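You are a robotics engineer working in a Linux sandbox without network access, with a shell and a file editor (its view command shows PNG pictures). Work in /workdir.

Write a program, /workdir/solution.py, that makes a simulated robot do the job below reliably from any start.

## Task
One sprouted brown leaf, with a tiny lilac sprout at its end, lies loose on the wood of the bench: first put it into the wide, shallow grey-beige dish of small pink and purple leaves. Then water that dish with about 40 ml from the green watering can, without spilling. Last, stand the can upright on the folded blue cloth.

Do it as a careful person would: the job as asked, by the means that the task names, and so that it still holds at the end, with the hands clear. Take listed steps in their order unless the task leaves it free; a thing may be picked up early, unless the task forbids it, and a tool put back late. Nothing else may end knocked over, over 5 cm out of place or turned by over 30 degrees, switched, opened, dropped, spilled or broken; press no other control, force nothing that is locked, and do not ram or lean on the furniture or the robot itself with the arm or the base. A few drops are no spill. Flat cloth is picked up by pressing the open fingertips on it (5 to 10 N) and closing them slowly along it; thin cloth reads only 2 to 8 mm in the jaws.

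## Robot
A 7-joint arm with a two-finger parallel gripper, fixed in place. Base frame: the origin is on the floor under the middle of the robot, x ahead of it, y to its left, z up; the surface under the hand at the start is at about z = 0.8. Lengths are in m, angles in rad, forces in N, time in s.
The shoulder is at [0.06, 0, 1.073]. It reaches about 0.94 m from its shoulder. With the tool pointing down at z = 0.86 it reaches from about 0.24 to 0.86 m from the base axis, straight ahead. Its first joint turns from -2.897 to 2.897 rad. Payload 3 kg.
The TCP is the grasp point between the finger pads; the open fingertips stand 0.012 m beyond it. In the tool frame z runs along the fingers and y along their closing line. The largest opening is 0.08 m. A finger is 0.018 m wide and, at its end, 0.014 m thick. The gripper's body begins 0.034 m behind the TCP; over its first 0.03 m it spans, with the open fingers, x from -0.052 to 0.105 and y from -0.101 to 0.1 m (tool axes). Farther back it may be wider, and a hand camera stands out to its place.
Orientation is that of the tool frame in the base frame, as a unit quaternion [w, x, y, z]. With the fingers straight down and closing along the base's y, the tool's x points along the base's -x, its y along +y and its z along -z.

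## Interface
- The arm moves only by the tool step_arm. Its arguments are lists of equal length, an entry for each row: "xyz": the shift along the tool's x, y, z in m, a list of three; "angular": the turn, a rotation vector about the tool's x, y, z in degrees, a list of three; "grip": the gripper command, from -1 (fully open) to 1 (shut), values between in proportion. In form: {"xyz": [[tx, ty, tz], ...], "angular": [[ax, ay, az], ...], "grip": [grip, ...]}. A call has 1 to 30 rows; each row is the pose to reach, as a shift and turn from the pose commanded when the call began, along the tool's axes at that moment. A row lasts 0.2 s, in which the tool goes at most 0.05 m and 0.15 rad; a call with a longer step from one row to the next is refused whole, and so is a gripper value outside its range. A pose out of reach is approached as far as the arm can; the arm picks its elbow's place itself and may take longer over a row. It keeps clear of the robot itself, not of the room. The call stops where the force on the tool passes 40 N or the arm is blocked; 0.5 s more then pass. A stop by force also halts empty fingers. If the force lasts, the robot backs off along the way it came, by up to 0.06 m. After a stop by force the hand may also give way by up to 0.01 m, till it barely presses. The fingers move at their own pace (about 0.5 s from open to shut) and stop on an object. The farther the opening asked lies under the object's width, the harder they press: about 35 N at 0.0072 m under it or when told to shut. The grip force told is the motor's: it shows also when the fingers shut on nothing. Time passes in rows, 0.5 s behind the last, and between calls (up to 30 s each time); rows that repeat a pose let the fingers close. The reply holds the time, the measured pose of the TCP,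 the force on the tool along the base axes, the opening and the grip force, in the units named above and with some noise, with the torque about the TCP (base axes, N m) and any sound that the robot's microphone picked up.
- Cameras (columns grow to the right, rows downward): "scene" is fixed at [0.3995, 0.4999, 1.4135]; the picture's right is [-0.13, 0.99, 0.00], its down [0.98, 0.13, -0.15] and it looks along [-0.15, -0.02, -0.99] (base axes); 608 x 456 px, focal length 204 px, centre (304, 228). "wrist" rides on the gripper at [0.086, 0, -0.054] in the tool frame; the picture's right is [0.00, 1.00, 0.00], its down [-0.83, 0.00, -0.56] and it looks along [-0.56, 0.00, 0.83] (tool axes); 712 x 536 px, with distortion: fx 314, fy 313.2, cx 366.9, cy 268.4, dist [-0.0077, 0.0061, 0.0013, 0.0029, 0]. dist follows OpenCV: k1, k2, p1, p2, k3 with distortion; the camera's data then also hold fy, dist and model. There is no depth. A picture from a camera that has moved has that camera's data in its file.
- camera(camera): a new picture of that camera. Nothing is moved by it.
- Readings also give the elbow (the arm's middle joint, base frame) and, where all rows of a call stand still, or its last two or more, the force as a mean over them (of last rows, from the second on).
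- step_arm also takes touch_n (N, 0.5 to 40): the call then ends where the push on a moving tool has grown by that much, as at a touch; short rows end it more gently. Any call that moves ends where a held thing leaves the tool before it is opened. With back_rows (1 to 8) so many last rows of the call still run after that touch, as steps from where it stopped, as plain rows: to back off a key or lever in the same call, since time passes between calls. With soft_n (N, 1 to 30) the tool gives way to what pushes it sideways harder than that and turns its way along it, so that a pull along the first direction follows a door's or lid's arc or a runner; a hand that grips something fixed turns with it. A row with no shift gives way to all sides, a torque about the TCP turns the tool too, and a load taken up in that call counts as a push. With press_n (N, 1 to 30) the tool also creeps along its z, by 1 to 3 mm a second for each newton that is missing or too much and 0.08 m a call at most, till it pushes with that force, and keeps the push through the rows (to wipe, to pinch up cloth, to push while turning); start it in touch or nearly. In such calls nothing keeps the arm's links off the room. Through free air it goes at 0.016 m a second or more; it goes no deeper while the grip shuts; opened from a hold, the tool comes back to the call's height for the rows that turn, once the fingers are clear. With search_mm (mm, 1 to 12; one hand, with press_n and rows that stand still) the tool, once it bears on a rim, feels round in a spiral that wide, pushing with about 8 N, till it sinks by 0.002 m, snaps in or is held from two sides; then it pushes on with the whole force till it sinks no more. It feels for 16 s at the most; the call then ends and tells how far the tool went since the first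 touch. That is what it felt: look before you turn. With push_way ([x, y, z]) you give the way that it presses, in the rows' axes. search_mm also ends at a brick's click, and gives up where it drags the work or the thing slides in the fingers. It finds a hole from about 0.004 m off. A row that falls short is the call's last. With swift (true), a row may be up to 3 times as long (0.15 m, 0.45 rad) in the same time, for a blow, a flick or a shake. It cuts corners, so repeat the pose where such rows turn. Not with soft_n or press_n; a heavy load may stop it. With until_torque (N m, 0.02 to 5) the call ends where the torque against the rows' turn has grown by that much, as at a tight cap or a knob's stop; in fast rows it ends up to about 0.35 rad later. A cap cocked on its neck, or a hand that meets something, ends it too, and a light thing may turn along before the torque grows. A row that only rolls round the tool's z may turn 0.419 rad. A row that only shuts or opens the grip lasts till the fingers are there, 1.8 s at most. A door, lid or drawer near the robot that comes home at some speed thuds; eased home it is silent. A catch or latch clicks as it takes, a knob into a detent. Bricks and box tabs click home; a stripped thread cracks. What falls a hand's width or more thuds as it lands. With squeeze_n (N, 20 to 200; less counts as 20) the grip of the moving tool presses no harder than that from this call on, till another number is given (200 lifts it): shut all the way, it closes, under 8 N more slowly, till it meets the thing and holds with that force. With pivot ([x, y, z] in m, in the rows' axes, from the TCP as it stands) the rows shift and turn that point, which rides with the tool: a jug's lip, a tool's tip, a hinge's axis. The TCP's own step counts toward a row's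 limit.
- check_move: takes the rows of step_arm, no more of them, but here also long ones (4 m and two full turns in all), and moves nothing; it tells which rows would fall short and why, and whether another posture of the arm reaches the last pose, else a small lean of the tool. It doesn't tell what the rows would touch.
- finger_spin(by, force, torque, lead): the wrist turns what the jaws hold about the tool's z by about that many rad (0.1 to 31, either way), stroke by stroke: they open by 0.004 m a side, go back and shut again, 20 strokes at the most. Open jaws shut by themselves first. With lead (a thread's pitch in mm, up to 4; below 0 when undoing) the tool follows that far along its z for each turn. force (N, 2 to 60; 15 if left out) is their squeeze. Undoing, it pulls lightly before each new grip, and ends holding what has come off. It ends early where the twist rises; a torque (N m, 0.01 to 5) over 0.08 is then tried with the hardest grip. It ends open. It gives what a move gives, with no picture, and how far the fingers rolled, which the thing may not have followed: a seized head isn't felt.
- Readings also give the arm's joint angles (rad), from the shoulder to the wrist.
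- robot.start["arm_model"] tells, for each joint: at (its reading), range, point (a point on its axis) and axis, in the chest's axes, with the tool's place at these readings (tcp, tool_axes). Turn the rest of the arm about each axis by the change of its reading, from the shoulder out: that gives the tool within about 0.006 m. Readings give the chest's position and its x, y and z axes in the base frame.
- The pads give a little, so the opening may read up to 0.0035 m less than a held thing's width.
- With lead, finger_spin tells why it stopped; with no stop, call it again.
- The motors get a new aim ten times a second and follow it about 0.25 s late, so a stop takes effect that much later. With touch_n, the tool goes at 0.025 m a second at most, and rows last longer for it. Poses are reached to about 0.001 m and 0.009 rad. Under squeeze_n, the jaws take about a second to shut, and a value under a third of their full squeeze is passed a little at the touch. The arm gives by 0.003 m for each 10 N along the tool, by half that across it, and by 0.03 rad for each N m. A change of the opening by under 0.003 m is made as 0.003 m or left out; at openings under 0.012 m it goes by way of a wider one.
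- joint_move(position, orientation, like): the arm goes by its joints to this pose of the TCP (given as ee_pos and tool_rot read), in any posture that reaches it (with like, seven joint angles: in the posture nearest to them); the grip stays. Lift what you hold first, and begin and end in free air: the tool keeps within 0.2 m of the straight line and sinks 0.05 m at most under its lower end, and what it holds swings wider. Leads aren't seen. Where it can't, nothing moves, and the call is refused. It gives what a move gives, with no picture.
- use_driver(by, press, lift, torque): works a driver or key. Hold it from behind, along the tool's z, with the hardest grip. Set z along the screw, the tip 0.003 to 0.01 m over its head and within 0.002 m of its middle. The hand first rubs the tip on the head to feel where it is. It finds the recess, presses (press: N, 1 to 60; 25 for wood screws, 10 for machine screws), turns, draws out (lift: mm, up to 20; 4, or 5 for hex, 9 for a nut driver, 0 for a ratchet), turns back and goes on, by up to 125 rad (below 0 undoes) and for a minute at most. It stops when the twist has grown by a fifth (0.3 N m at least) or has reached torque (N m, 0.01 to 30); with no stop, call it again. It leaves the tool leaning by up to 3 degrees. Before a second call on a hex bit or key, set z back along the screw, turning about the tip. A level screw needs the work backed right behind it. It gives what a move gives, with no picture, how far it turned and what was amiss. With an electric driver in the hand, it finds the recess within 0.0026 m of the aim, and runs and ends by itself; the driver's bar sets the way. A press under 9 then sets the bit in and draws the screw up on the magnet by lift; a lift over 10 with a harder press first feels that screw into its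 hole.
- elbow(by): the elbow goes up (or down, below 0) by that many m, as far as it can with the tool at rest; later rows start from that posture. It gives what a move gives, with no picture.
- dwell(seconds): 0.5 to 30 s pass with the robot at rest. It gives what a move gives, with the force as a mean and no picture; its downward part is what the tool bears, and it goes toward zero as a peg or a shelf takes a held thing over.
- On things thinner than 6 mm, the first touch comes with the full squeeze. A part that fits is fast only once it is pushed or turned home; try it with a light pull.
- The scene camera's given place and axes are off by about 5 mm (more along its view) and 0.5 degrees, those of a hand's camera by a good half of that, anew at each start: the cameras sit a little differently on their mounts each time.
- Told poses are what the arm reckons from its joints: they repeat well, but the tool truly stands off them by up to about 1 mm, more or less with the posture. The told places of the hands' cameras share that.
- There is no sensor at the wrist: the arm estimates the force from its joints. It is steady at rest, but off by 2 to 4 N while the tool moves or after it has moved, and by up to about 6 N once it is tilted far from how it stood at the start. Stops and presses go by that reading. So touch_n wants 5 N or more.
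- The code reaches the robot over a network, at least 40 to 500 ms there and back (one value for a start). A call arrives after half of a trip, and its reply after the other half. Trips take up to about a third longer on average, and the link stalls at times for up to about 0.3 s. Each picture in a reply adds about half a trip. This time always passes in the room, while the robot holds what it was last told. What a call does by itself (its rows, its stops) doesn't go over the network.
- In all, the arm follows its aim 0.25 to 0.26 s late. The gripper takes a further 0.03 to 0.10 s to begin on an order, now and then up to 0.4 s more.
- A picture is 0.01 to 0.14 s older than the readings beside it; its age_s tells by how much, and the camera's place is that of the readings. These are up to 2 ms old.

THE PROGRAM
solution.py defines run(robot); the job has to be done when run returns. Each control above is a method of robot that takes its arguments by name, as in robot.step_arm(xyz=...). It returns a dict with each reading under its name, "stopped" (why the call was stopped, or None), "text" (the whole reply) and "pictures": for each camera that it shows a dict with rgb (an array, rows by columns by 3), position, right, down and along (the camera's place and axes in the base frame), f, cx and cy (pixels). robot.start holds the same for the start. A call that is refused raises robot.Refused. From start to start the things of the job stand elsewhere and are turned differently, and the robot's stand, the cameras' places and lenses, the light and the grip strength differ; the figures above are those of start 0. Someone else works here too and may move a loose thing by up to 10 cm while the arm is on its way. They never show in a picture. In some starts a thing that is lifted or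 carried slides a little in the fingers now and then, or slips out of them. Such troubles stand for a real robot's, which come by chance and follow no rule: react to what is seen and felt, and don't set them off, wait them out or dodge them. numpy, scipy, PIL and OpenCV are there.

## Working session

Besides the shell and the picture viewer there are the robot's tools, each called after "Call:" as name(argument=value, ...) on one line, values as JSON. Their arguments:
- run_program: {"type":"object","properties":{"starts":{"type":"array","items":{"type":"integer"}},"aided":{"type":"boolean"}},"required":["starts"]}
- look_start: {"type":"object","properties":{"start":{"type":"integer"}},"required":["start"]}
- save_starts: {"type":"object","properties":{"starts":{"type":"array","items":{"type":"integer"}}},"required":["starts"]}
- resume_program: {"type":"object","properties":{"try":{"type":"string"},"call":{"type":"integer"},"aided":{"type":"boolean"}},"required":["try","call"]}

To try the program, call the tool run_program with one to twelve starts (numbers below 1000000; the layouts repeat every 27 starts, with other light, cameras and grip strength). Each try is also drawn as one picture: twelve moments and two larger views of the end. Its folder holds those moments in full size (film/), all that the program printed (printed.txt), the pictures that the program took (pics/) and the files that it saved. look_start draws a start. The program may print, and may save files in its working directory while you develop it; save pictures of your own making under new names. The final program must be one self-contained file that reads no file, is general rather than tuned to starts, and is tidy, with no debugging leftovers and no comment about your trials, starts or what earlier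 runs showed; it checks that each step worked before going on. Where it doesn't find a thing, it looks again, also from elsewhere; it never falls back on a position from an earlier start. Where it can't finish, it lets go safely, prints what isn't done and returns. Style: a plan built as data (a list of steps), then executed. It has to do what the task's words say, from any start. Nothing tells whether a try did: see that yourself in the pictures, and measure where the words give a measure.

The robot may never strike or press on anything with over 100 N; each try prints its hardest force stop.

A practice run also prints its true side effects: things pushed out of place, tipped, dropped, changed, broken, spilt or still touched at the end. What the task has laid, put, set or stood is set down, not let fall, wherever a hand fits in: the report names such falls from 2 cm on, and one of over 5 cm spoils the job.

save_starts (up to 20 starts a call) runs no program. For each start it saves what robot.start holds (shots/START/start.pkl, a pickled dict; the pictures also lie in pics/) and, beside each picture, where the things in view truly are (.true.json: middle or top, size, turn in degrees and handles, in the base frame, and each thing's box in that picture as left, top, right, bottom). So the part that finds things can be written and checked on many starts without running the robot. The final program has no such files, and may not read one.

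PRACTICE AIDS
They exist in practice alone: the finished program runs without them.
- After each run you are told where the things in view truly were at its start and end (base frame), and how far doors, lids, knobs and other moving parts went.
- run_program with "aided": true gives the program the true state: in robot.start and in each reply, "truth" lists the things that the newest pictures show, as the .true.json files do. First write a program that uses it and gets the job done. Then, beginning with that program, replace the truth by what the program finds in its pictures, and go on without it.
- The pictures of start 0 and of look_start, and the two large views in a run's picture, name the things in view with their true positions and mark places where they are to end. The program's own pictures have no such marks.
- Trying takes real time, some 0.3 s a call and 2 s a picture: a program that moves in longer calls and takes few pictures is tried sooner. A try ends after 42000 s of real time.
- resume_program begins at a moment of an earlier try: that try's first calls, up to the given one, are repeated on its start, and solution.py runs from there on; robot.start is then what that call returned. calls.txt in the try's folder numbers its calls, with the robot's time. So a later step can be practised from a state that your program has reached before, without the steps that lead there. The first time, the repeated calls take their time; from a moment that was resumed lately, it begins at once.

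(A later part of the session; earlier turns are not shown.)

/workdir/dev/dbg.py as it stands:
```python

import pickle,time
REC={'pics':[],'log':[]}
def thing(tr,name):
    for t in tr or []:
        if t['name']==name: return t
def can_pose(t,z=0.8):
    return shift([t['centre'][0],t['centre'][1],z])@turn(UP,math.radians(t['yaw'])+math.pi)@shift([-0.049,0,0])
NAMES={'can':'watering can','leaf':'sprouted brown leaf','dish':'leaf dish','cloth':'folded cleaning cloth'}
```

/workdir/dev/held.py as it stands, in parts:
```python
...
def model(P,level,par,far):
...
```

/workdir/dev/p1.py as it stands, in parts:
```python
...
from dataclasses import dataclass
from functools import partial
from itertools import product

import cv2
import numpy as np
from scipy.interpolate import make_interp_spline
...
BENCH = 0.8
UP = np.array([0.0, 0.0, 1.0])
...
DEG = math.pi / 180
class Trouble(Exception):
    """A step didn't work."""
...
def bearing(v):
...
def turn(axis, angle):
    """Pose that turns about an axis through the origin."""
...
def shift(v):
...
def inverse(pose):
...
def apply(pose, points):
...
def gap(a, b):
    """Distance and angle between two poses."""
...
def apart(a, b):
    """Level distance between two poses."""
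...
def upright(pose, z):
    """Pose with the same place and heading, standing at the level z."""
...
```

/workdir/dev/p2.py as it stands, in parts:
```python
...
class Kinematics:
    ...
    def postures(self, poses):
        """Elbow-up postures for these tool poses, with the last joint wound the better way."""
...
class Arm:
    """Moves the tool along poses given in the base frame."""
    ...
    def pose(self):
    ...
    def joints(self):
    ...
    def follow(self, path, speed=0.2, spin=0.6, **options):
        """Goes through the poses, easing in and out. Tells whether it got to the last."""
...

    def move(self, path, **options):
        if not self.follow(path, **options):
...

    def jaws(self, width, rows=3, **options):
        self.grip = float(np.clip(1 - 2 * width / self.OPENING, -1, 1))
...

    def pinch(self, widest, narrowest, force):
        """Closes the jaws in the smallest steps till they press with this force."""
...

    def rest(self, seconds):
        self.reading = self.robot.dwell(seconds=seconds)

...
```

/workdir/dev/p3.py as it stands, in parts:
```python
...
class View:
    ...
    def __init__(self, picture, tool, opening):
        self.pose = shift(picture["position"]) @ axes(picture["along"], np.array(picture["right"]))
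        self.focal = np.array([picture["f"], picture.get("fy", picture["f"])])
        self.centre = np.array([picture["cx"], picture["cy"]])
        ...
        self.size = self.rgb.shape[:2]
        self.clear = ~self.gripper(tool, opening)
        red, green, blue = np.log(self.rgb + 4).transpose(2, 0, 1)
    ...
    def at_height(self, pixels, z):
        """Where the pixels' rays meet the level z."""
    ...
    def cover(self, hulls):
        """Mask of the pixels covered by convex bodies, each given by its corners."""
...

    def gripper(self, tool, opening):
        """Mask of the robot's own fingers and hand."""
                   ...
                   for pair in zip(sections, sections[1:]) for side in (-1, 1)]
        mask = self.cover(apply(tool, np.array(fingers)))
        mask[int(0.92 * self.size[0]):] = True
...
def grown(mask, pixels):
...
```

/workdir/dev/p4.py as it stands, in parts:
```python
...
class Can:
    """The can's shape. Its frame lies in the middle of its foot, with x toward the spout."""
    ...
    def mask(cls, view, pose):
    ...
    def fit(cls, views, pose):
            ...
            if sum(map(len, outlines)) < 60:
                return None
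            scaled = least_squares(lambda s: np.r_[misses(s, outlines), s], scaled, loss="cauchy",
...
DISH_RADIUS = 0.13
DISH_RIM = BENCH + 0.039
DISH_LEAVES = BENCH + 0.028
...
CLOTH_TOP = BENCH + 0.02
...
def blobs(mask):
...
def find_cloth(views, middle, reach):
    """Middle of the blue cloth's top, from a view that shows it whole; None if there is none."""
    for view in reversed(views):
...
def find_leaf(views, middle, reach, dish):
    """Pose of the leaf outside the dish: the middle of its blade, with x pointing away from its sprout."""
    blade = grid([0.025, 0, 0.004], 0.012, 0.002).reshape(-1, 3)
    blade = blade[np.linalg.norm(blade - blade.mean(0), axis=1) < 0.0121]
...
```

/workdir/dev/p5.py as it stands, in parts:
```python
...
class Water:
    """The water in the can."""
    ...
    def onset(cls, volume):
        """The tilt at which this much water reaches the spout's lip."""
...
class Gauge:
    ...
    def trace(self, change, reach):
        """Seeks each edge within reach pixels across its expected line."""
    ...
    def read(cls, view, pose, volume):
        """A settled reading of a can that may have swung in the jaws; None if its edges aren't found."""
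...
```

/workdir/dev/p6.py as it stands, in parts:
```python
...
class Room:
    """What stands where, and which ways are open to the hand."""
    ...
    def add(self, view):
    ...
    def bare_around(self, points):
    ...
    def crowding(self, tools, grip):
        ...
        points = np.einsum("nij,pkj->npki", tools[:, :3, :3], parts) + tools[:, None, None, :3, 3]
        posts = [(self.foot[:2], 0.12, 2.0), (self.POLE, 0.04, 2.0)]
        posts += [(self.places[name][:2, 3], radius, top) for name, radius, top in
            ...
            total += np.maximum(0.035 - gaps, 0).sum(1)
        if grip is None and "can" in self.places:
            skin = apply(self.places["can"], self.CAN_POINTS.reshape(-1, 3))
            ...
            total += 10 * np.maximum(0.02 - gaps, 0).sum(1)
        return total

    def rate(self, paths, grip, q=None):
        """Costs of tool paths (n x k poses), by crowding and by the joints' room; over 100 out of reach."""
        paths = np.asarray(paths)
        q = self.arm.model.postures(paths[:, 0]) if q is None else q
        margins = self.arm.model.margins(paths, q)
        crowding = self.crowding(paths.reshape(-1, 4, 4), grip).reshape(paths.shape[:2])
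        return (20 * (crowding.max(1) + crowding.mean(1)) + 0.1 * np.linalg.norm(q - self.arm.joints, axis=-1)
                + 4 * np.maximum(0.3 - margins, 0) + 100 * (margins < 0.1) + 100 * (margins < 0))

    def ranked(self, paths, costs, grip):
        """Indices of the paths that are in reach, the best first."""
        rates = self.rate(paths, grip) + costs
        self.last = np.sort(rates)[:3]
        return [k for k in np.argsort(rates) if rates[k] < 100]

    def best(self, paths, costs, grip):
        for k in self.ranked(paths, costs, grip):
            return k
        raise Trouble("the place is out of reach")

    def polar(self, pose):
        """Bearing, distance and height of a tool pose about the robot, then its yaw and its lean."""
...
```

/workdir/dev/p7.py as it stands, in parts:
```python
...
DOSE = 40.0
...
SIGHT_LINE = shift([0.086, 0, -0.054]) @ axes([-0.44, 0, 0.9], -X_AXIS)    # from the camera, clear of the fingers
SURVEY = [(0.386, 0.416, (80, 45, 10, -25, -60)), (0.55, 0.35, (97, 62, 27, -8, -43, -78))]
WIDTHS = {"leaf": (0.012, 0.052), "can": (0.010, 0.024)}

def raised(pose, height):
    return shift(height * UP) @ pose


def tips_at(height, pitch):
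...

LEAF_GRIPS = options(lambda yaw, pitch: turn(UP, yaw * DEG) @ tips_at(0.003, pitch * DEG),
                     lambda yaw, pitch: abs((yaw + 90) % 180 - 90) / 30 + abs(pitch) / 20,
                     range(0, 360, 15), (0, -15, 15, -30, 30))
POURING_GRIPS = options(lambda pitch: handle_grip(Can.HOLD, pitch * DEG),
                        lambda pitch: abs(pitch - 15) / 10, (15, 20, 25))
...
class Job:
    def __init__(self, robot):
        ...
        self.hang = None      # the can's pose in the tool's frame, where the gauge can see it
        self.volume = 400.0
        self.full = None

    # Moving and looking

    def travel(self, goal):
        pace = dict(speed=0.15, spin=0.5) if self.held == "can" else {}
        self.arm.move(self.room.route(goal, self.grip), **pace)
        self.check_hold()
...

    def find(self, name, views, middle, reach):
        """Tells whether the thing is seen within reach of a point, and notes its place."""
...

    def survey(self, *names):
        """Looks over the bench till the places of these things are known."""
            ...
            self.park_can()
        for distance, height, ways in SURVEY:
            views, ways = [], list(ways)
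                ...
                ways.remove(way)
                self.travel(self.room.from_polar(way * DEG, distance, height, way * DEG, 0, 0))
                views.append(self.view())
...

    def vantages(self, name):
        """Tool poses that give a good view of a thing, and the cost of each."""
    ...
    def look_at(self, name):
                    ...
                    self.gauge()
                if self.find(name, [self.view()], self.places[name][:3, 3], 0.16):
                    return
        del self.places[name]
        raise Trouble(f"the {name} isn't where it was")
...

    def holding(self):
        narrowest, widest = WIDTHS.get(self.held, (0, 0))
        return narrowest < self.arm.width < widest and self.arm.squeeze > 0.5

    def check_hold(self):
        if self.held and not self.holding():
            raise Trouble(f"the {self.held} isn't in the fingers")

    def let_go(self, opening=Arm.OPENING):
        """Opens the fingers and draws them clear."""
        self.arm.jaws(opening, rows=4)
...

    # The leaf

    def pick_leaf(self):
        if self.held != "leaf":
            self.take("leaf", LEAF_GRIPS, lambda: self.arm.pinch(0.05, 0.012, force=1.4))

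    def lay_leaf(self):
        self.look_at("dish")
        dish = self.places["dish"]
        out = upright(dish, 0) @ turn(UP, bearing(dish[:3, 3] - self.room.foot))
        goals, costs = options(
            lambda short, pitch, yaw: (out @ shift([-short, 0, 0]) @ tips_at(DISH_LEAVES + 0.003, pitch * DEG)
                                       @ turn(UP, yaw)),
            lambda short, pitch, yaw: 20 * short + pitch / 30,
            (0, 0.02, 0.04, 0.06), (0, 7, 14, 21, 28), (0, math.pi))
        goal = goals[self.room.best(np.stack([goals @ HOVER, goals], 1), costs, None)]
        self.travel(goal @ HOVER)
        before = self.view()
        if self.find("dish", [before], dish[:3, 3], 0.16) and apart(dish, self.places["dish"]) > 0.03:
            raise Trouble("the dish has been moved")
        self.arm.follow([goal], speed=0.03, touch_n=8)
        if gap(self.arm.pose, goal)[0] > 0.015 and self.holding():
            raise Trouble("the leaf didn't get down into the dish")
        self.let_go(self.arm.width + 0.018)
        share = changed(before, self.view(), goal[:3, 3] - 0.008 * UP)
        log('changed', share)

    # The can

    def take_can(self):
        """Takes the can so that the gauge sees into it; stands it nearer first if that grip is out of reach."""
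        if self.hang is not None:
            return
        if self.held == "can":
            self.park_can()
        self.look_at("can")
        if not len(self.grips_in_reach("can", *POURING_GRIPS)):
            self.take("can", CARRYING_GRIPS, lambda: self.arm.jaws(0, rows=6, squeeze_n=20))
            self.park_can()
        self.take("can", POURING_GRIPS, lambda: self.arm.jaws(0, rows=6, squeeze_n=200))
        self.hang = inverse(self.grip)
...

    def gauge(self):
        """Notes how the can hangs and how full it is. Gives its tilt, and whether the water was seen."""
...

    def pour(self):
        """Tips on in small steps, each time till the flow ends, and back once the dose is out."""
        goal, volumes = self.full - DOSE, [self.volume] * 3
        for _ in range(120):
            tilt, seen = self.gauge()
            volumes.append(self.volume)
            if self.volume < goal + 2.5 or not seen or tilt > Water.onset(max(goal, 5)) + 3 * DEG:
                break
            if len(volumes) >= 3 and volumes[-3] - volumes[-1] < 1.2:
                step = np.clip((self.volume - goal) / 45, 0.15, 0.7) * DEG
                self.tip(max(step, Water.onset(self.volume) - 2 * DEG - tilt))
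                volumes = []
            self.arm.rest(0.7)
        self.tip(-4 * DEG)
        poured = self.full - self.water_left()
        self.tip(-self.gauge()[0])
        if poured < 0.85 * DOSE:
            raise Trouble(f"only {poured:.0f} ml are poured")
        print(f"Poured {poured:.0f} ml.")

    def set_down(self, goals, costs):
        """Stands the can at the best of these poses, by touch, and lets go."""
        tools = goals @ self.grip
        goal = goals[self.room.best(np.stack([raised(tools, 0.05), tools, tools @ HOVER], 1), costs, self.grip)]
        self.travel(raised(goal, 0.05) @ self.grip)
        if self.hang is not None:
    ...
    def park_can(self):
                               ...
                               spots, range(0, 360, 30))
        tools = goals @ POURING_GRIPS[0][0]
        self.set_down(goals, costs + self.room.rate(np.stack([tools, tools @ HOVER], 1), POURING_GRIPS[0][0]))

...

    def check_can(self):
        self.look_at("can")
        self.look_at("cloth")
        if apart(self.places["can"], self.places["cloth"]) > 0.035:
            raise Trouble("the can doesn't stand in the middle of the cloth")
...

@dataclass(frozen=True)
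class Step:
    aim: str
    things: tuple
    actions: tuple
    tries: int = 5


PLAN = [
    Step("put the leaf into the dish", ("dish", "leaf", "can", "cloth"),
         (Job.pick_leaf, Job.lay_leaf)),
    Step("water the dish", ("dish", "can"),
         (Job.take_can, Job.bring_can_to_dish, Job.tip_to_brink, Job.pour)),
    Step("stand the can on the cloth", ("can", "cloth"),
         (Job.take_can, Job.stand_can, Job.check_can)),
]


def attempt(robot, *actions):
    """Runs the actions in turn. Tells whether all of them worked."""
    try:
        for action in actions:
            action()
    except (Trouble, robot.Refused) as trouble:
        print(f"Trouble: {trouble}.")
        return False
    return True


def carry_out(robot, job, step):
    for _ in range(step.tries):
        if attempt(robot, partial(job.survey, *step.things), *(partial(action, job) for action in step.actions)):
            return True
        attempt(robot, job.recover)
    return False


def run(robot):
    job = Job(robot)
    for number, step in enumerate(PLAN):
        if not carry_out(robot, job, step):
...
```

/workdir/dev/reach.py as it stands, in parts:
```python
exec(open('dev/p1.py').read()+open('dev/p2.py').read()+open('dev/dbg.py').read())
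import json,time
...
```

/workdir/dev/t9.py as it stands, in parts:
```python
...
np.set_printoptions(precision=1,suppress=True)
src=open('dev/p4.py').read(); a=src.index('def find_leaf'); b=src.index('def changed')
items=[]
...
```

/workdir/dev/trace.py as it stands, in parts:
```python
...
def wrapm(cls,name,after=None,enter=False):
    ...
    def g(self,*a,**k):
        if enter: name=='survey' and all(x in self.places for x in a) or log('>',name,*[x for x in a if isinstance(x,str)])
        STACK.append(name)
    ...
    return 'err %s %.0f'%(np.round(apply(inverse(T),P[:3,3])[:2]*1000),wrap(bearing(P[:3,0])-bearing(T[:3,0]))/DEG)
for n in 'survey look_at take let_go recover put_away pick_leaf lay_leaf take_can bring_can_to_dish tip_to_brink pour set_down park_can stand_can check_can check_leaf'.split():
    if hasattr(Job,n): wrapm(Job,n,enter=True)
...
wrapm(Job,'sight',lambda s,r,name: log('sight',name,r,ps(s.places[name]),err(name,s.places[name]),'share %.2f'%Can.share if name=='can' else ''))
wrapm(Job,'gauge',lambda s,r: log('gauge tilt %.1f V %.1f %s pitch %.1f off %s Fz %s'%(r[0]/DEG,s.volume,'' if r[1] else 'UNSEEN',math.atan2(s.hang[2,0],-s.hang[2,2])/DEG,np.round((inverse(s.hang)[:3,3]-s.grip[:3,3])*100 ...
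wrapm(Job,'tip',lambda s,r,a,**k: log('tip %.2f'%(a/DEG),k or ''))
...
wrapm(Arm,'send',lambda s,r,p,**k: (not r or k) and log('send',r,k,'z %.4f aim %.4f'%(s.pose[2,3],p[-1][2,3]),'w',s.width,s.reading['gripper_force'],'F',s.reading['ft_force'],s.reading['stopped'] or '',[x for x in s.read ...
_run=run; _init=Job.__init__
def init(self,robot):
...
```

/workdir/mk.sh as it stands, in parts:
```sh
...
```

```bash
cd /workdir && for s in 9 0; do echo == $s; grep -E "gauge|tip " runs/013_start$s/log.txt | sed 's/pitch.*Fz//; s/gauge tilt//' | tr -s ' ' | tr '\n' '|' | cut -c1-2600; echo; done
```

```text
== 9
 85.2 -0.3 V 282.3 None| 89.0 -0.3 V 275.6 None| 96.3 -0.2 V 284.8 -3.41| 98.9 tip 10.00 | 100.4 9.4 V 287.3 -3.23| 103.0 tip 10.00 | 104.5 19.9 V 290.4 -3.51| 107.1 tip 10.00 | 108.7 30.3 V 291.3 -2.06| 110.0 tip 2.31 | 111.5 32.6 V 291.9 -3.88| 113.1 32.6 V 292.2 -3.89| 114.7 32.6 V 292.0 -3.9| 116.2 32.6 V 291.1 -3.89| 117.8 32.6 V 291.9 -3.9| 117.8 32.5 V 291.6 -3.9| 119.2 tip 0.70 | 120.4 33.3 V 292.0 -3.48| 121.8 33.3 V 291.6 -3.48| 123.3 33.3 V 291.6 -3.48| 124.5 tip 0.70 | 125.7 33.9 V 292.1 -2.28| 127.2 33.9 V 292.0 -2.28| 128.6 34.0 V 292.4 -2.3| 129.8 tip 0.70 | 131.0 34.7 V 287.4 -3.1| 132.4 34.7 V 282.4 -3.05| 133.9 34.7 V 278.8 -3.02| 135.4 34.7 V 275.2 -3.0| 136.8 34.7 V 274.8 -2.99| 138.3 34.7 V 274.5 -2.98| 139.4 tip 0.50 | 140.7 35.0 V 271.5 -3.93| 142.2 34.9 V 268.0 -3.89| 143.6 34.9 V 267.7 -3.89| 145.1 34.9 V 267.3 -3.86| 146.2 tip 0.34 | 147.5 35.7 V 260.8 -3.3| 148.9 35.7 V 255.4 -3.26| 150.4 35.8 V 249.3 -3.22| 151.9 tip -4.00 | 153.3 31.6 V 245.9 -1.5| 154.9 31.6 V 246.5 -1.51| 156.6 31.6 V 246.9 -1.51| 158.2 31.6 V 246.2 -1.52| 158.2 31.6 V 246.5 -1.52| 162.9 tip -31.59 | 166.0 -0.9 V 245.9 None| 169.7 0.2 V 249.0 None| 175.8 -0.0 V 241.0 None|

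== 0
 104.5 0.0 V 275.7 None| 107.5 0.1 V 279.2 None| 121.3 0.5 V 279.0 -3.76| 124.2 tip 10.00 | 125.8 10.8 V 277.1 -4.57| 128.7 tip 10.00 | 130.3 21.0 V 277.3 -3.81| 133.1 tip 10.00 | 134.8 31.2 V 282.7 -4.15| 136.2 tip 1.64 | 137.8 32.8 V 283.8 -3.21| 139.7 32.9 V 278.2 -3.21| 141.4 32.8 V 281.4 -3.2| 143.2 32.8 V 282.7 -3.18| 145.0 32.9 V 278.9 -3.21| 145.0 32.9 V 281.3 -3.21| 146.9 tip 0.70 | 148.3 33.8 V 278.4 -3.92| 150.0 33.7 V 280.6 -3.92| 151.7 33.8 V 277.6 -3.92| 153.1 tip 0.70 | 154.5 34.5 V 278.5 -3.52| 156.2 34.5 V 278.2 -3.52| 157.9 34.4 V 278.2 -3.54| 159.3 tip 0.70 | 160.6 35.3 V 275.8 -3.73| 162.3 35.3 V 272.4 -3.66| 164.0 35.3 V 271.8 -3.66| 165.7 35.3 V 271.8 -3.66| 167.1 tip 0.70 | 168.4 35.5 V 266.4 -4.39| 170.1 35.5 V 262.4 -4.34| 171.9 35.5 V 261.4 -4.33| 173.7 35.5 V 261.3 -4.32| 175.2 tip 0.47 | 176.6 36.1 V 255.2 -4.51| 178.3 36.1 V 248.1 -4.45| 180.1 36.1 V 243.0 -4.41| 181.9 36.2 V 241.3 -4.38| 183.5 tip -4.00 | 185.0 32.3 V 240.7 -3.35| 186.8 32.4 V 241.1 -3.35| 188.6 32.3 V 240.6 -3.29| 190.4 32.2 V 239.8 -3.31| 190.4 32.3 V 240.6 -3.31| 195.6 tip -32.31 | 200.5 -0.2 V 239.0 None| 204.4 0.1 V 242.9 None| 210.9 0.2 V 234.1 None|
```

```bash
cd /workdir && cp -r dev dev_ctx4 && python - <<'EOF'
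import re
def sub(f,a,b,n=1):
    s=open(f).read(); assert s.count(a)>=1,(f,a); open(f,'w').write(s.replace(a,b) if n==0 else s.replace(a,b,n))
def between(f,a,b,new):
    s=open(f).read(); i=s.index(a); j=s.index(b,i) if b else len(s); open(f,'w').write(s[:i]+new+s[j:])

# ---- p2
between('dev/p2.py','    def move(self','    def jaws(','')
between('dev/p2.py','    def pinch(','    def rest(','''    def raise_elbow(self):
        if abs(self.joints[2]) > 0.35:
            self.reading = self.robot.elbow(by=0.3)

''')
sub('dev/p2.py','''    def jaws(self, width, rows=3, **options):''','''    def jaws(self, width, rows=3, **options):''')

# ---- p3
sub('dev/p3.py','''        self.focal =''','''        self.tool = tool
        self.focal =''')
sub('dev/p3.py','self.gripper(tool, opening)','self.gripper(opening)')
sub('dev/p3.py','def gripper(self, tool, opening)','def gripper(self, opening)')
sub('dev/p3.py','apply(tool, np.array(fingers))','apply(self.tool, np.array(fingers))')

# ---- p4
sub('dev/p4.py','[0.025, 0, 0.004]','[0.025, 0, -0.003]')
between('dev/p4.py','    """Middle of the blue cloth','    return None','''    """Middle of the blue cloth's top, from a view that shows its four sides; None if there is none."""
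    for view in reversed(views):
        blue = cv2.morphologyEx((view.blue & view.clear).astype(np.uint8), cv2.MORPH_OPEN, np.ones((5, 5))) > 0
        for pixels in blobs(grown(blue, 20)):
            pixels = pixels[blue[pixels[:, 1], pixels[:, 0]]]
            if len(pixels) > 800:
                top = view.at_height(pixels, CLOTH_TOP - 0.005)[:, :2]
                centre, sides, _ = cv2.minAreaRect(top.astype(np.float32))
                if 0.14 < min(sides) and max(sides) < 0.21 and math.dist(centre, middle[:2]) < reach:
                    return shift([*centre, CLOTH_TOP])
''')

# ---- p6
between('dev/p6.py','        posts = [(self.foot','        if grip is None and "can"','''        posts = [(self.foot[:2], 0.12, 2.0, 0.035), (self.POLE, 0.04, 2.0, 0.035)]
        posts += [(self.places[name][:2, 3], radius, top, 0.022) for name, radius, top in
                  (("dish", DISH_RADIUS, DISH_RIM), ("cloth", 0.11, CLOTH_TOP)) if name in self.places]
        things = [(np.linalg.norm(points[..., :2] - middle, axis=-1) - radius, top, margin)
                  for middle, radius, top, margin in posts]
        total = 0
        for side, top, margin in things + [(self.bare_around(points), self.TALL, 0.035)]:
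            gaps = outside(np.stack([side, points[..., 2] - top], -1)).min(2)
            total += np.maximum(margin - gaps, 0).sum(1)
''')

# ---- p7
f='dev/p7.py'
between(f,'SURVEY = ','\n\n\ndef raised','''SURVEY = [(0.386, 0.416, 0, (80, 45, 10, -25, -60)),    # the hand's distance, height, inward lean and bearings
          (0.45, 0.36, 22, (90, 55, 20, -15, -50)),
          (0.55, 0.35, 0, (97, 62, 27, -8, -43, -78))]
THINGS = ("dish", "leaf", "can", "cloth")
WIDTHS = {"leaf": (0.042, 0.058), "can": (0.010, 0.024)}
HELD_LEAF = list(product((-0.025, 0.025), (-0.03, 0.03), (-0.01, 0.012)))''')
between(f,'LEAF_GRIPS = ','POURING_GRIPS = ','''# The leaf is taken from sprout to tip: that way it neither rolls nor cracks.
LEAF_GRIPS = options(lambda side, skew, pitch: (shift([-0.004, 0.001, 0]) @ turn(UP, (side + skew) * DEG)
                                                @ tips_at(0.0015, pitch * DEG)),
                     lambda side, skew, pitch: abs(skew - 6) / 10 + abs(pitch) / 20,
                     (90, -90), (6, 0, 12), (0, -10, 10, -20, 20, -30, 30))
''')
sub(f,'''        self.volume = 400.0
        self.full = None
''','''        self.volume = 400.0
        self.full = None
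        self.poured = 0.0
        self.dish_before = None
''')
between(f,'    def travel(','    def find(','''    def move(self, path, slack=0.0, **pace):
        """Follows a path to within a slack of its end. It goes on where a soft thing only stirs in the jaws."""
        for _ in range(5):
            arrived = self.arm.follow(path, **pace) or gap(self.arm.pose, path[-1])[0] < slack
            why = self.arm.reading["stopped"] or "out of reach"
            self.check_hold()
            if arrived:
                return
            if "left the tool" not in why:
                break
            path = path[np.argmin([sum(gap(self.arm.pose, pose)) for pose in path]):]
        raise Trouble(f"the arm stopped short ({why})")

    def travel(self, goal):
        pace = dict(speed=0.15, spin=0.5) if self.held else {}
        self.move(self.room.route(goal, self.grip), **pace)
        self.arm.raise_elbow()

    def view(self):
        """A picture of the bench, with what the hand holds left out."""
        view = self.arm.view()
        if self.held == "can":
            view.clear &= ~grown(Can.mask(view, view.tool @ inverse(self.grip)), 8)
        elif self.held == "leaf":
            view.clear &= ~view.cover([apply(view.tool, HELD_LEAF)])
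        self.room.add(view)
        return view

''')
sub(f,'for distance, height, ways in SURVEY','for distance, height, lean, ways in SURVEY')
sub(f,'height, way * DEG, 0, 0))','height, way * DEG, 0, lean * DEG))')
sub(f,'''                if self.find(name, [self.view()], self.places[name][:3, 3], 0.16):
                    return
''','''                view = self.view()
                if self.find(name, [view], self.places[name][:3, 3], 0.16):
                    return view
''')
sub(f,'self.arm.move(','self.move(',0)
sub(f,'''        self.move([raised(self.arm.pose, 0.04)], speed=0.05)
        self.check_hold()
''','''        self.move([raised(self.arm.pose, 0.04)], speed=0.05)
''')
between(f,'    def holding(','    def check_hold','''    def holding(self):
        """Tells whether the jaws press on a thing of the right width. A light touch is read again."""
        narrowest, widest = WIDTHS.get(self.held, (0, 0))
        for _ in range(4):
            if not narrowest < self.arm.width < widest or self.arm.squeeze > 0.35:
                break
            self.arm.rest(0.5)
        return narrowest < self.arm.width < widest and self.arm.squeeze > 0.35

''')
between(f,'    # The leaf\n','    # The can\n','''    # The leaf

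    def look_into_dish(self):
        self.dish_before = self.look_at("dish")

    def pinch_leaf(self):
        for width in (0.051, 0.0478):
            self.arm.jaws(width, rows=1)
            self.arm.rest(1.0)
            if self.arm.squeeze > 0.6:
                return

    def pick_leaf(self):
        if self.held != "leaf":
            self.take("leaf", LEAF_GRIPS, self.pinch_leaf)

    def bring_leaf_to_dish(self):
        """Carries the leaf, low over the rim, to above its place. Gives the tool's pose at that place."""
        dish = self.places["dish"]
        out = upright(dish, 0) @ turn(UP, bearing(dish[:3, 3] - self.room.foot))
        goals, costs = options(
            lambda short, pitch, yaw: (out @ shift([-short, 0, 0]) @ tips_at(DISH_LEAVES + 0.003, pitch * DEG)
                                       @ turn(UP, yaw)),
            lambda short, pitch, yaw: 20 * short + pitch / 30,
            (0, 0.02, 0.04, 0.06), (0, 7, 14, 21, 28), (0, math.pi))
        goal = goals[self.room.best(np.stack([raised(goals, 0.034), goals, goals @ HOVER], 1), costs, None)]
        self.travel(raised(goal, 0.034))
        return goal

    def lay_leaf(self):
        goal, dish = self.bring_leaf_to_dish(), self.places["dish"]
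        if not self.find("dish", [self.view()], dish[:3, 3], 0.16) or apart(dish, self.places["dish"]) > 0.02:
            self.look_into_dish()
            goal = self.bring_leaf_to_dish()
        self.move([goal], slack=0.012, speed=0.03, touch_n=8)
        self.places["leaf"] = upright(self.arm.pose, BENCH)
        self.let_go(self.arm.width + 0.016)

    def check_leaf(self):
        """The dish shows something new where the leaf was let go, or else no leaf is left on the bench."""
        leaf, dish = self.places.get("leaf"), self.places.get("dish")
        if self.held or leaf is None or dish is None or apart(leaf, dish) > DISH_RADIUS:
            raise Trouble("the leaf isn't in the dish")
        self.travel(self.dish_before.tool)
        if changed(self.dish_before, self.view(), upright(leaf, DISH_LEAVES)[:3, 3]) < 0.4:
            del self.places["leaf"]
            if self.search("leaf"):
                raise Trouble("the leaf lies beside the dish")

''')
between(f,'    def survey(','    def vantages(','''    def search(self, *names):
        """Looks over the bench till the places of these things are known. Tells whether they are."""
        def missing():
            return [name for name in names if name not in self.places]

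        def promise(way):
            known = [self.arm.pose, *self.places.values()]
            return sum(abs(way * DEG - bearing(pose[:3, 3] - self.room.foot)) for pose in known)

        if missing() and self.held == "can":
            self.park_can()
        for distance, height, lean, ways in SURVEY:
            views, ways = [], list(ways)
            while ways and missing():
                way = min(ways, key=promise)
                ways.remove(way)
                self.travel(self.room.from_polar(way * DEG, distance, height, way * DEG, 0, lean * DEG))
                views.append(self.view())
                for name in missing():
                    self.find(name, views, self.room.foot, 1.05)
        return not missing()

    def locate(self, *names):
        if not self.search(*names):
            raise Trouble(f"no {' and no '.join(name for name in names if name not in self.places)} is to be seen")

''')
between(f,'    def pour(','    def set_down(','''    def pour(self):
        """Tips on in small steps, each time till the flow ends, and back once the dose is out."""
        goal, volumes, waited = self.full - DOSE, [self.volume] * 2, 3
        for _ in range(150):
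            tilt, seen = self.gauge()
            volumes.append(self.volume)
            flow = max(volumes[-3] - volumes[-1], 0) / 2
            if self.volume - 0.6 * flow < goal + 1.5 or not seen or tilt > Water.onset(max(goal, 5)) + 3 * DEG:
                break
            if waited >= 3 and flow < 0.6:
                step = np.clip((self.volume - goal) / 45, 0.15, 0.7) * DEG
                self.tip(max(step, Water.onset(self.volume) - 2 * DEG - tilt))
                waited = 0
            self.arm.rest(0.6)
            waited += 1
        self.tip(-4 * DEG)
        self.poured = self.full - self.water_left()
        self.tip(-self.gauge()[0])

    def check_water(self):
        if self.poured < 0.85 * DOSE:
            raise Trouble("the dish hasn't got its water")
        print(f"Poured {self.poured:.0f} ml.")

''')
sub(f,'''    def check_can(self):
''','''    def check_can(self):
        if self.held or not {"can", "cloth"} <= self.places.keys():
            raise Trouble("the can isn't on the cloth")
''')
between(f,'@dataclass',None,'''@dataclass(frozen=True)
class Step:
    aim: str
    things: tuple
    actions: tuple
    check: Callable
    tries: int = 6


PLAN = [
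    Step("put the leaf into the dish", ("dish", "leaf"),
         (Job.look_into_dish, Job.pick_leaf, Job.lay_leaf), Job.check_leaf),
    Step("water the dish", ("dish", "can"),
         (Job.take_can, Job.bring_can_to_dish, Job.tip_to_brink, Job.pour), Job.check_water),
    Step("stand the can on the cloth", ("can", "cloth"),
         (Job.take_can, Job.stand_can), Job.check_can),
]


def attempt(robot, job, *actions):
    """Runs the actions in turn. Tells whether all of them worked."""
    try:
        for action in actions:
            action(job)
    except (Trouble, robot.Refused) as trouble:
        print(f"Trouble: {trouble}.")
        return False
    return True


def carry_out(robot, job, step):
    for _ in range(step.tries):
        if not attempt(robot, job, methodcaller("locate", *step.things), *step.actions):
            attempt(robot, job, Job.recover)
        if attempt(robot, job, step.check):
            return True
    return False


def run(robot):
    job = Job(robot)
    attempt(robot, job, methodcaller("locate", *THINGS))
    for number, step in enumerate(PLAN):
        if not carry_out(robot, job, step):
            attempt(robot, job, Job.put_away)
            print("Not done: " + "; ".join(left.aim for left in PLAN[number:]) + ".")
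            return
    print("Done.")
''')
sub('dev/p1.py','''from functools import partial
from itertools import product
''','''from itertools import product
from operator import methodcaller
from typing import Callable
''')
# ---- trace
t='dev/trace.py'
sub(t,"name=='survey' and","name=='search' and")
sub(t,"'survey look_at take","'search check_water bring_leaf_to_dish look_at take")
sub(t,"_run=run;","""wrapm(Job,'pinch_leaf',lambda s,r: log('pinch',s.arm.width,s.arm.squeeze))
wrapm(Job,'holding',lambda s,r: s.held=='leaf' and log('holding',r,s.arm.width,s.arm.squeeze))
_re=Arm.raise_elbow
def re_(s):
    q=s.joints; P=s.pose; _re(s)
    if abs(q[2])>0.35: log('elbow',np.round(s.joints,2),np.round(gap(P,s.pose),4),s.reading['stopped'] or '')
Arm.raise_elbow=re_
_ch=changed
def changed(*a):
    r=_ch(*a); log('changed',r); return r
_run=run;""")
EOF
cat > dev/t10.py <<'EOF'
exec(open('dev/load.py').read())
import json
np.set_printoptions(precision=2,suppress=True)
class R: pass
for s in range(27):
    st=pickle.load(open(f'shots/{s}/start.pkl','rb')); r=R(); r.start=st; J=Job(r)
    tr=json.load(open(f'shots/{s}/pics/000_scene.true.json'))['things']+json.load(open(f'shots/{s}/pics/000_wrist.true.json'))['things']
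    t=thing(tr,NAMES['leaf'])
    if not t: continue
    J.room.bare[:]=True
    J.places['can']=can_pose(thing(tr,NAMES['can'])); J.places['dish']=shift(thing(tr,NAMES['dish'])['centre'])
    J.places['leaf']=shift([*t['centre'][:2],0.8])@turn(UP,(t['yaw']+139)*DEG)@shift([0.004,0.001,0])
    g=J.grips_in_reach('leaf',*LEAF_GRIPS); k=[i for i,x in enumerate(LEAF_GRIPS[0]) if np.allclose(x,g[0])][0]
    P=J.places['leaf']@g[0]
    print(s,t['tilt'],t['size'],list(product((90, -90), (6, 0, 12), (0, -10, 10, -20, 20, -30, 30)))[k],J.room.last,'crowd',J.room.crowding(np.array([P,P@HOVER]),None))
EOF
python dev/t10.py
```

```text
0 42 [0.048, 0.045, 0.021] (90, 6, 0) [0.22 0.7  0.81] crowd [0. 0.]
1 42 [0.048, 0.045, 0.021] (-90, 6, 0) [0.21 0.7  0.8 ] crowd [0. 0.]
2 42 [0.048, 0.045, 0.021] (90, 12, 30) [7.1  9.09 9.63] crowd [0.01 0.  ]
3 42 [0.048, 0.045, 0.021] (-90, 6, 0) [0.2  0.69 0.79] crowd [0. 0.]
4 42 [0.048, 0.045, 0.021] (90, 6, 0) [0.24 0.73 0.83] crowd [0. 0.]
5 42 [0.048, 0.045, 0.021] (90, 6, 0) [0.1  0.31 0.6 ] crowd [0. 0.]
6 42 [0.048, 0.045, 0.021] (-90, 6, 0) [0.21 0.7  0.74] crowd [0. 0.]
7 42 [0.048, 0.045, 0.021] (90, 6, 0) [0.14 0.32 0.63] crowd [0. 0.]
8 42 [0.048, 0.045, 0.021] (90, 6, 0) [0.25 0.6  0.73] crowd [0. 0.]
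9 42 [0.048, 0.045, 0.021] (-90, 6, 0) [0.2  0.68 0.79] crowd [0. 0.]
10 42 [0.048, 0.045, 0.021] (-90, 6, 0) [0.16 0.77 1.  ] crowd [0. 0.]
11 42 [0.048, 0.045, 0.021] (90, 6, 0) [0.42 0.49 0.69] crowd [0. 0.]
12 42 [0.048, 0.045, 0.021] (90, 6, 0) [0.11 0.24 0.6 ] crowd [0. 0.]
13 42 [0.048, 0.045, 0.021] (90, 6, 0) [0.24 0.74 0.83] crowd [0. 0.]
14 42 [0.048, 0.045, 0.021] (90, 6, 0) [0.14 0.4  0.65] crowd [0. 0.]
15 42 [0.048, 0.045, 0.021] (90, 6, -10) [0.8  1.12 1.2 ] crowd [0. 0.]
16 42 [0.048, 0.045, 0.021] (90, 6, 0) [0.25 0.74 0.78] crowd [0. 0.]
17 42 [0.048, 0.045, 0.021] (-90, 6, 0) [0.2  0.48 0.7 ] crowd [0. 0.]
18 42 [0.048, 0.045, 0.021] (90, 6, 0) [0.16 0.25 0.64] crowd [0. 0.]
20 42 [0.048, 0.045, 0.021] (-90, 6, 0) [0.36 0.62 0.95] crowd [0. 0.]
21 42 [0.048, 0.045, 0.021] (-90, 6, 0) [0.2  0.7  0.71] crowd [0. 0.]
22 42 [0.048, 0.045, 0.021] (-90, 6, 0) [0.22 0.7  0.81] crowd [0. 0.]
23 42 [0.048, 0.045, 0.021] (-90, 6, 0) [0.11 0.25 0.6 ] crowd [0. 0.]
24 42 [0.048, 0.045, 0.021] (-90, 6, 0) [0.11 0.49 0.61] crowd [0. 0.]
25 42 [0.048, 0.045, 0.021] (-90, 6, 0) [0.3  0.78 0.79] crowd [0. 0.]
26 42 [0.048, 0.045, 0.021] (-90, 6, 0) [0.15 0.74 0.76] crowd [0. 0.]
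```

```bash
cd /workdir && cat > dev/t11.py <<'EOF'
exec(open('dev/load.py').read())
import json
np.set_printoptions(precision=3,suppress=True)
class R: pass
for s in (2,15):
    st=pickle.load(open(f'shots/{s}/start.pkl','rb')); r=R(); r.start=st; J=Job(r)
    tr=json.load(open(f'shots/{s}/pics/000_scene.true.json'))['things']+json.load(open(f'shots/{s}/pics/000_wrist.true.json'))['things']
    t=thing(tr,NAMES['leaf']); J.room.bare[:]=True
    C=can_pose(thing(tr,NAMES['can'])); L=shift([*t['centre'][:2],0.8])@turn(UP,(t['yaw']+139)*DEG)@shift([0.004,0.001,0])
    print('tip in leaf frame',apply(inverse(L)@C,Can.TIP),'origin',apply(inverse(L),C[:3,3]))
    for mix,g in zip(product((90, -90), (6, 0, 12), (0, -10, 10, -20, 20, -30, 30)),LEAF_GRIPS[0]):
        if mix[1]==0: continue
        skin=apply(inverse(L@g)@C,Can.SKIN)[:,None]
        print(mix,outside(np.maximum(Room.HAND[:,0]-skin,skin-Room.HAND[:,1])).min(0))
    break
EOF
python dev/t11.py
```

```text
tip in leaf frame [-0.112  0.012  0.161] origin [-0.265 -0.096  0.   ]
(90, 6, 0) [0.093 0.178 0.043 0.    0.031]
(90, 6, -10) [0.092 0.178 0.041 0.    0.031]
(90, 6, 10) [ 0.092  0.177  0.041 -0.003  0.031]
(90, 6, -20) [0.091 0.177 0.039 0.    0.031]
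(90, 6, 20) [0.091 0.177 0.038 0.002 0.034]
(90, 6, -30) [ 0.092  0.176  0.035 -0.004  0.032]
(90, 6, 30) [0.092 0.178 0.032 0.014 0.044]
(90, 12, 0) [ 0.093  0.177  0.042 -0.002  0.028]
(90, 12, -10) [ 0.093  0.177  0.042 -0.001  0.028]
(90, 12, 10) [ 0.092  0.176  0.039 -0.004  0.029]
(90, 12, -20) [ 0.092  0.176  0.041 -0.002  0.028]
(90, 12, 20) [0.092 0.177 0.034 0.008 0.033]
(90, 12, -30) [ 0.091  0.175  0.039 -0.002  0.028]
(90, 12, 30) [0.094 0.178 0.031 0.02  0.05 ]
(-90, 6, 0) [0.178 0.093 0.043 0.    0.031]
(-90, 6, -10) [ 0.177  0.092  0.041 -0.003  0.031]
(-90, 6, 10) [0.178 0.092 0.041 0.    0.031]
(-90, 6, -20) [ 0.177  0.091  0.038 -0.004  0.034]
(-90, 6, 20) [0.177 0.091 0.039 0.    0.031]
(-90, 6, -30) [ 0.178  0.092  0.031 -0.004  0.044]
(-90, 6, 30) [ 0.176  0.092  0.035 -0.004  0.032]
(-90, 12, 0) [ 0.177  0.093  0.042 -0.002  0.028]
(-90, 12, -10) [ 0.176  0.092  0.039 -0.005  0.029]
(-90, 12, 10) [ 0.177  0.093  0.042 -0.001  0.028]
(-90, 12, -20) [ 0.177  0.092  0.033 -0.007  0.033]
(-90, 12, 20) [ 0.176  0.092  0.041 -0.002  0.028]
(-90, 12, -30) [ 0.178  0.094  0.026 -0.007  0.05 ]
(-90, 12, 30) [ 0.175  0.091  0.039 -0.002  0.028]
```

View /workdir/shots/2/pics/000_scene.png

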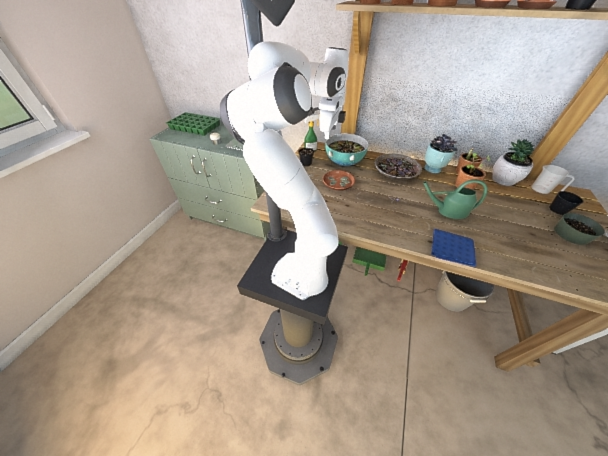

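```bash
cd /workdir && cat > dev/ed.py <<'EOF'
def sub(f,a,b,n=1):
    f=f'dev/{f}.py'; s=open(f).read(); assert s.count(a)>=1,(f,a); open(f,'w').write(s.replace(a,b) if n==0 else s.replace(a,b,n))
def between(f,a,b,new):
    f=f'dev/{f}.py'; s=open(f).read(); i=s.index(a); j=s.index(b,i) if b else len(s); open(f,'w').write(s[:i]+new+s[j:])
EOF
python - <<'EOF'
exec(open('dev/ed.py').read())
between('p6','        if grip is None and "can"','    def ranked(','''        return total

    def gap_to_can(self, tools):
        """Distance between the hand at these poses and the standing can."""
        if "can" not in self.places:
            return np.ones(len(tools))
        skin = apply(self.places["can"], self.CAN_POINTS.reshape(-1, 3))
        skin = np.einsum("nji,nkj->nki", tools[:, :3, :3], skin - tools[:, None, :3, 3])[:, :, None]
        return outside(np.maximum(self.HAND[:, 0] - skin, skin - self.HAND[:, 1])).min((1, 2))

    def rate(self, paths, grip, q=None):
        """Costs of tool paths (n x k poses), by crowding and by the joints' room; over 100 out of reach."""
        paths = np.asarray(paths)
        q = self.arm.model.postures(paths[:, 0]) if q is None else q
        margins = self.arm.model.margins(paths, q)
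        tools, shape = paths.reshape(-1, 4, 4), paths.shape[:2]
        gaps = self.gap_to_can(tools).reshape(shape) if grip is None else np.ones(shape)
        crowding = self.crowding(tools, grip).reshape(shape) + 10 * np.maximum(0.02 - gaps, 0)
        return (20 * (crowding.max(1) + crowding.mean(1)) + 0.1 * np.linalg.norm(q - self.arm.joints, axis=-1)
                + 4 * np.maximum(0.3 - margins, 0) + 100 * (margins < 0.1) + 100 * (margins < 0)
                + 100 * (gaps.min(1) < 0.008))

''')
sub('p7','(0, -10, 10, -20, 20, -30, 30))','(0, -10, 10, -20, 20))')
between('p7','    def pick_leaf(','    def bring_leaf','''    def pick_leaf(self):
        if self.held == "leaf":
            return
        if self.held == "can" or not len(self.grips_in_reach("leaf", *LEAF_GRIPS)):
            self.move_can()
        self.take("leaf", LEAF_GRIPS, self.pinch_leaf)

''')
between('p7','    def take_can(','    def gauge(','''    def move_can(self):
        """Stands the can where it is out of the way and easy to take."""
        if self.held != "can":
            self.locate("can")
            self.look_at("can")
            self.take("can", CARRYING_GRIPS, lambda: self.arm.jaws(0, rows=6, squeeze_n=20))
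        self.park_can()

    def take_can(self):
        """Takes the can so that the gauge sees into it; stands it nearer first if that grip is out of reach."""
        if self.hang is not None:
            return
        if self.held == "can" or not len(self.grips_in_reach("can", *POURING_GRIPS)):
            self.move_can()
        self.look_at("can")
        self.take("can", POURING_GRIPS, lambda: self.arm.jaws(0, rows=6, squeeze_n=200))
        self.hang = inverse(self.grip)
        self.gauge()

''')
sub('p7','''        tools = goals @ POURING_GRIPS[0][0]
''','''        if "leaf" in self.places and not self.leaf_in_dish():
            to_leaf = (inverse(goals) @ self.places["leaf"])[:, None, :2, 3] - Can.CORE[:, :2]
            costs += 50 * np.maximum(0.17 - np.linalg.norm(to_leaf, axis=2).min(1), 0)
        tools = goals @ POURING_GRIPS[0][0]
''')
between('p7','    def check_leaf(','        self.travel(self.dish_before','''    def leaf_in_dish(self):
        known = self.held != "leaf" and {"leaf", "dish"} <= self.places.keys()
        return known and apart(self.places["leaf"], self.places["dish"]) < DISH_RADIUS

    def check_leaf(self):
        """The dish shows something new where the leaf was let go, or else no leaf is left on the bench."""
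        if not self.leaf_in_dish():
            raise Trouble("the leaf isn't in the dish")
''')
sub('p7','upright(leaf, DISH_LEAVES)','upright(self.places["leaf"], DISH_LEAVES)')
sub('trace',"'search check_water","'search move_can check_water")
EOF
sed -i 's/(0, -10, 10, -20, 20, -30, 30)/(0, -10, 10, -20, 20)/; s/k=\[i for/\n    if not len(g): print(s,"none"); continue\n    k=[i for/' dev/t10.py; python dev/t10.py | head -4; ./mk.sh dev/trace.py
```

```text
0 42 [0.048, 0.045, 0.021] (90, 6, 0) [0.22 0.7  0.81] crowd [0. 0.]
1 42 [0.048, 0.045, 0.021] (-90, 6, 0) [0.21 0.7  0.8 ] crowd [0. 0.]
2 none
3 42 [0.048, 0.045, 0.021] (-90, 6, 0) [0.2  0.69 0.79] crowd [0. 0.]
```

```bash
cd /workdir && grep -n "def move_can\|def leaf_in_dish\|def gap_to_can" solution.py && python -c "import solution" && ls runs | tail -3; rm -f log.txt
```

```text
735:    def gap_to_can(self, tools):
1092:    def leaf_in_dish(self):
1108:    def move_can(self):
025_start13
025_start6
025_start9
```

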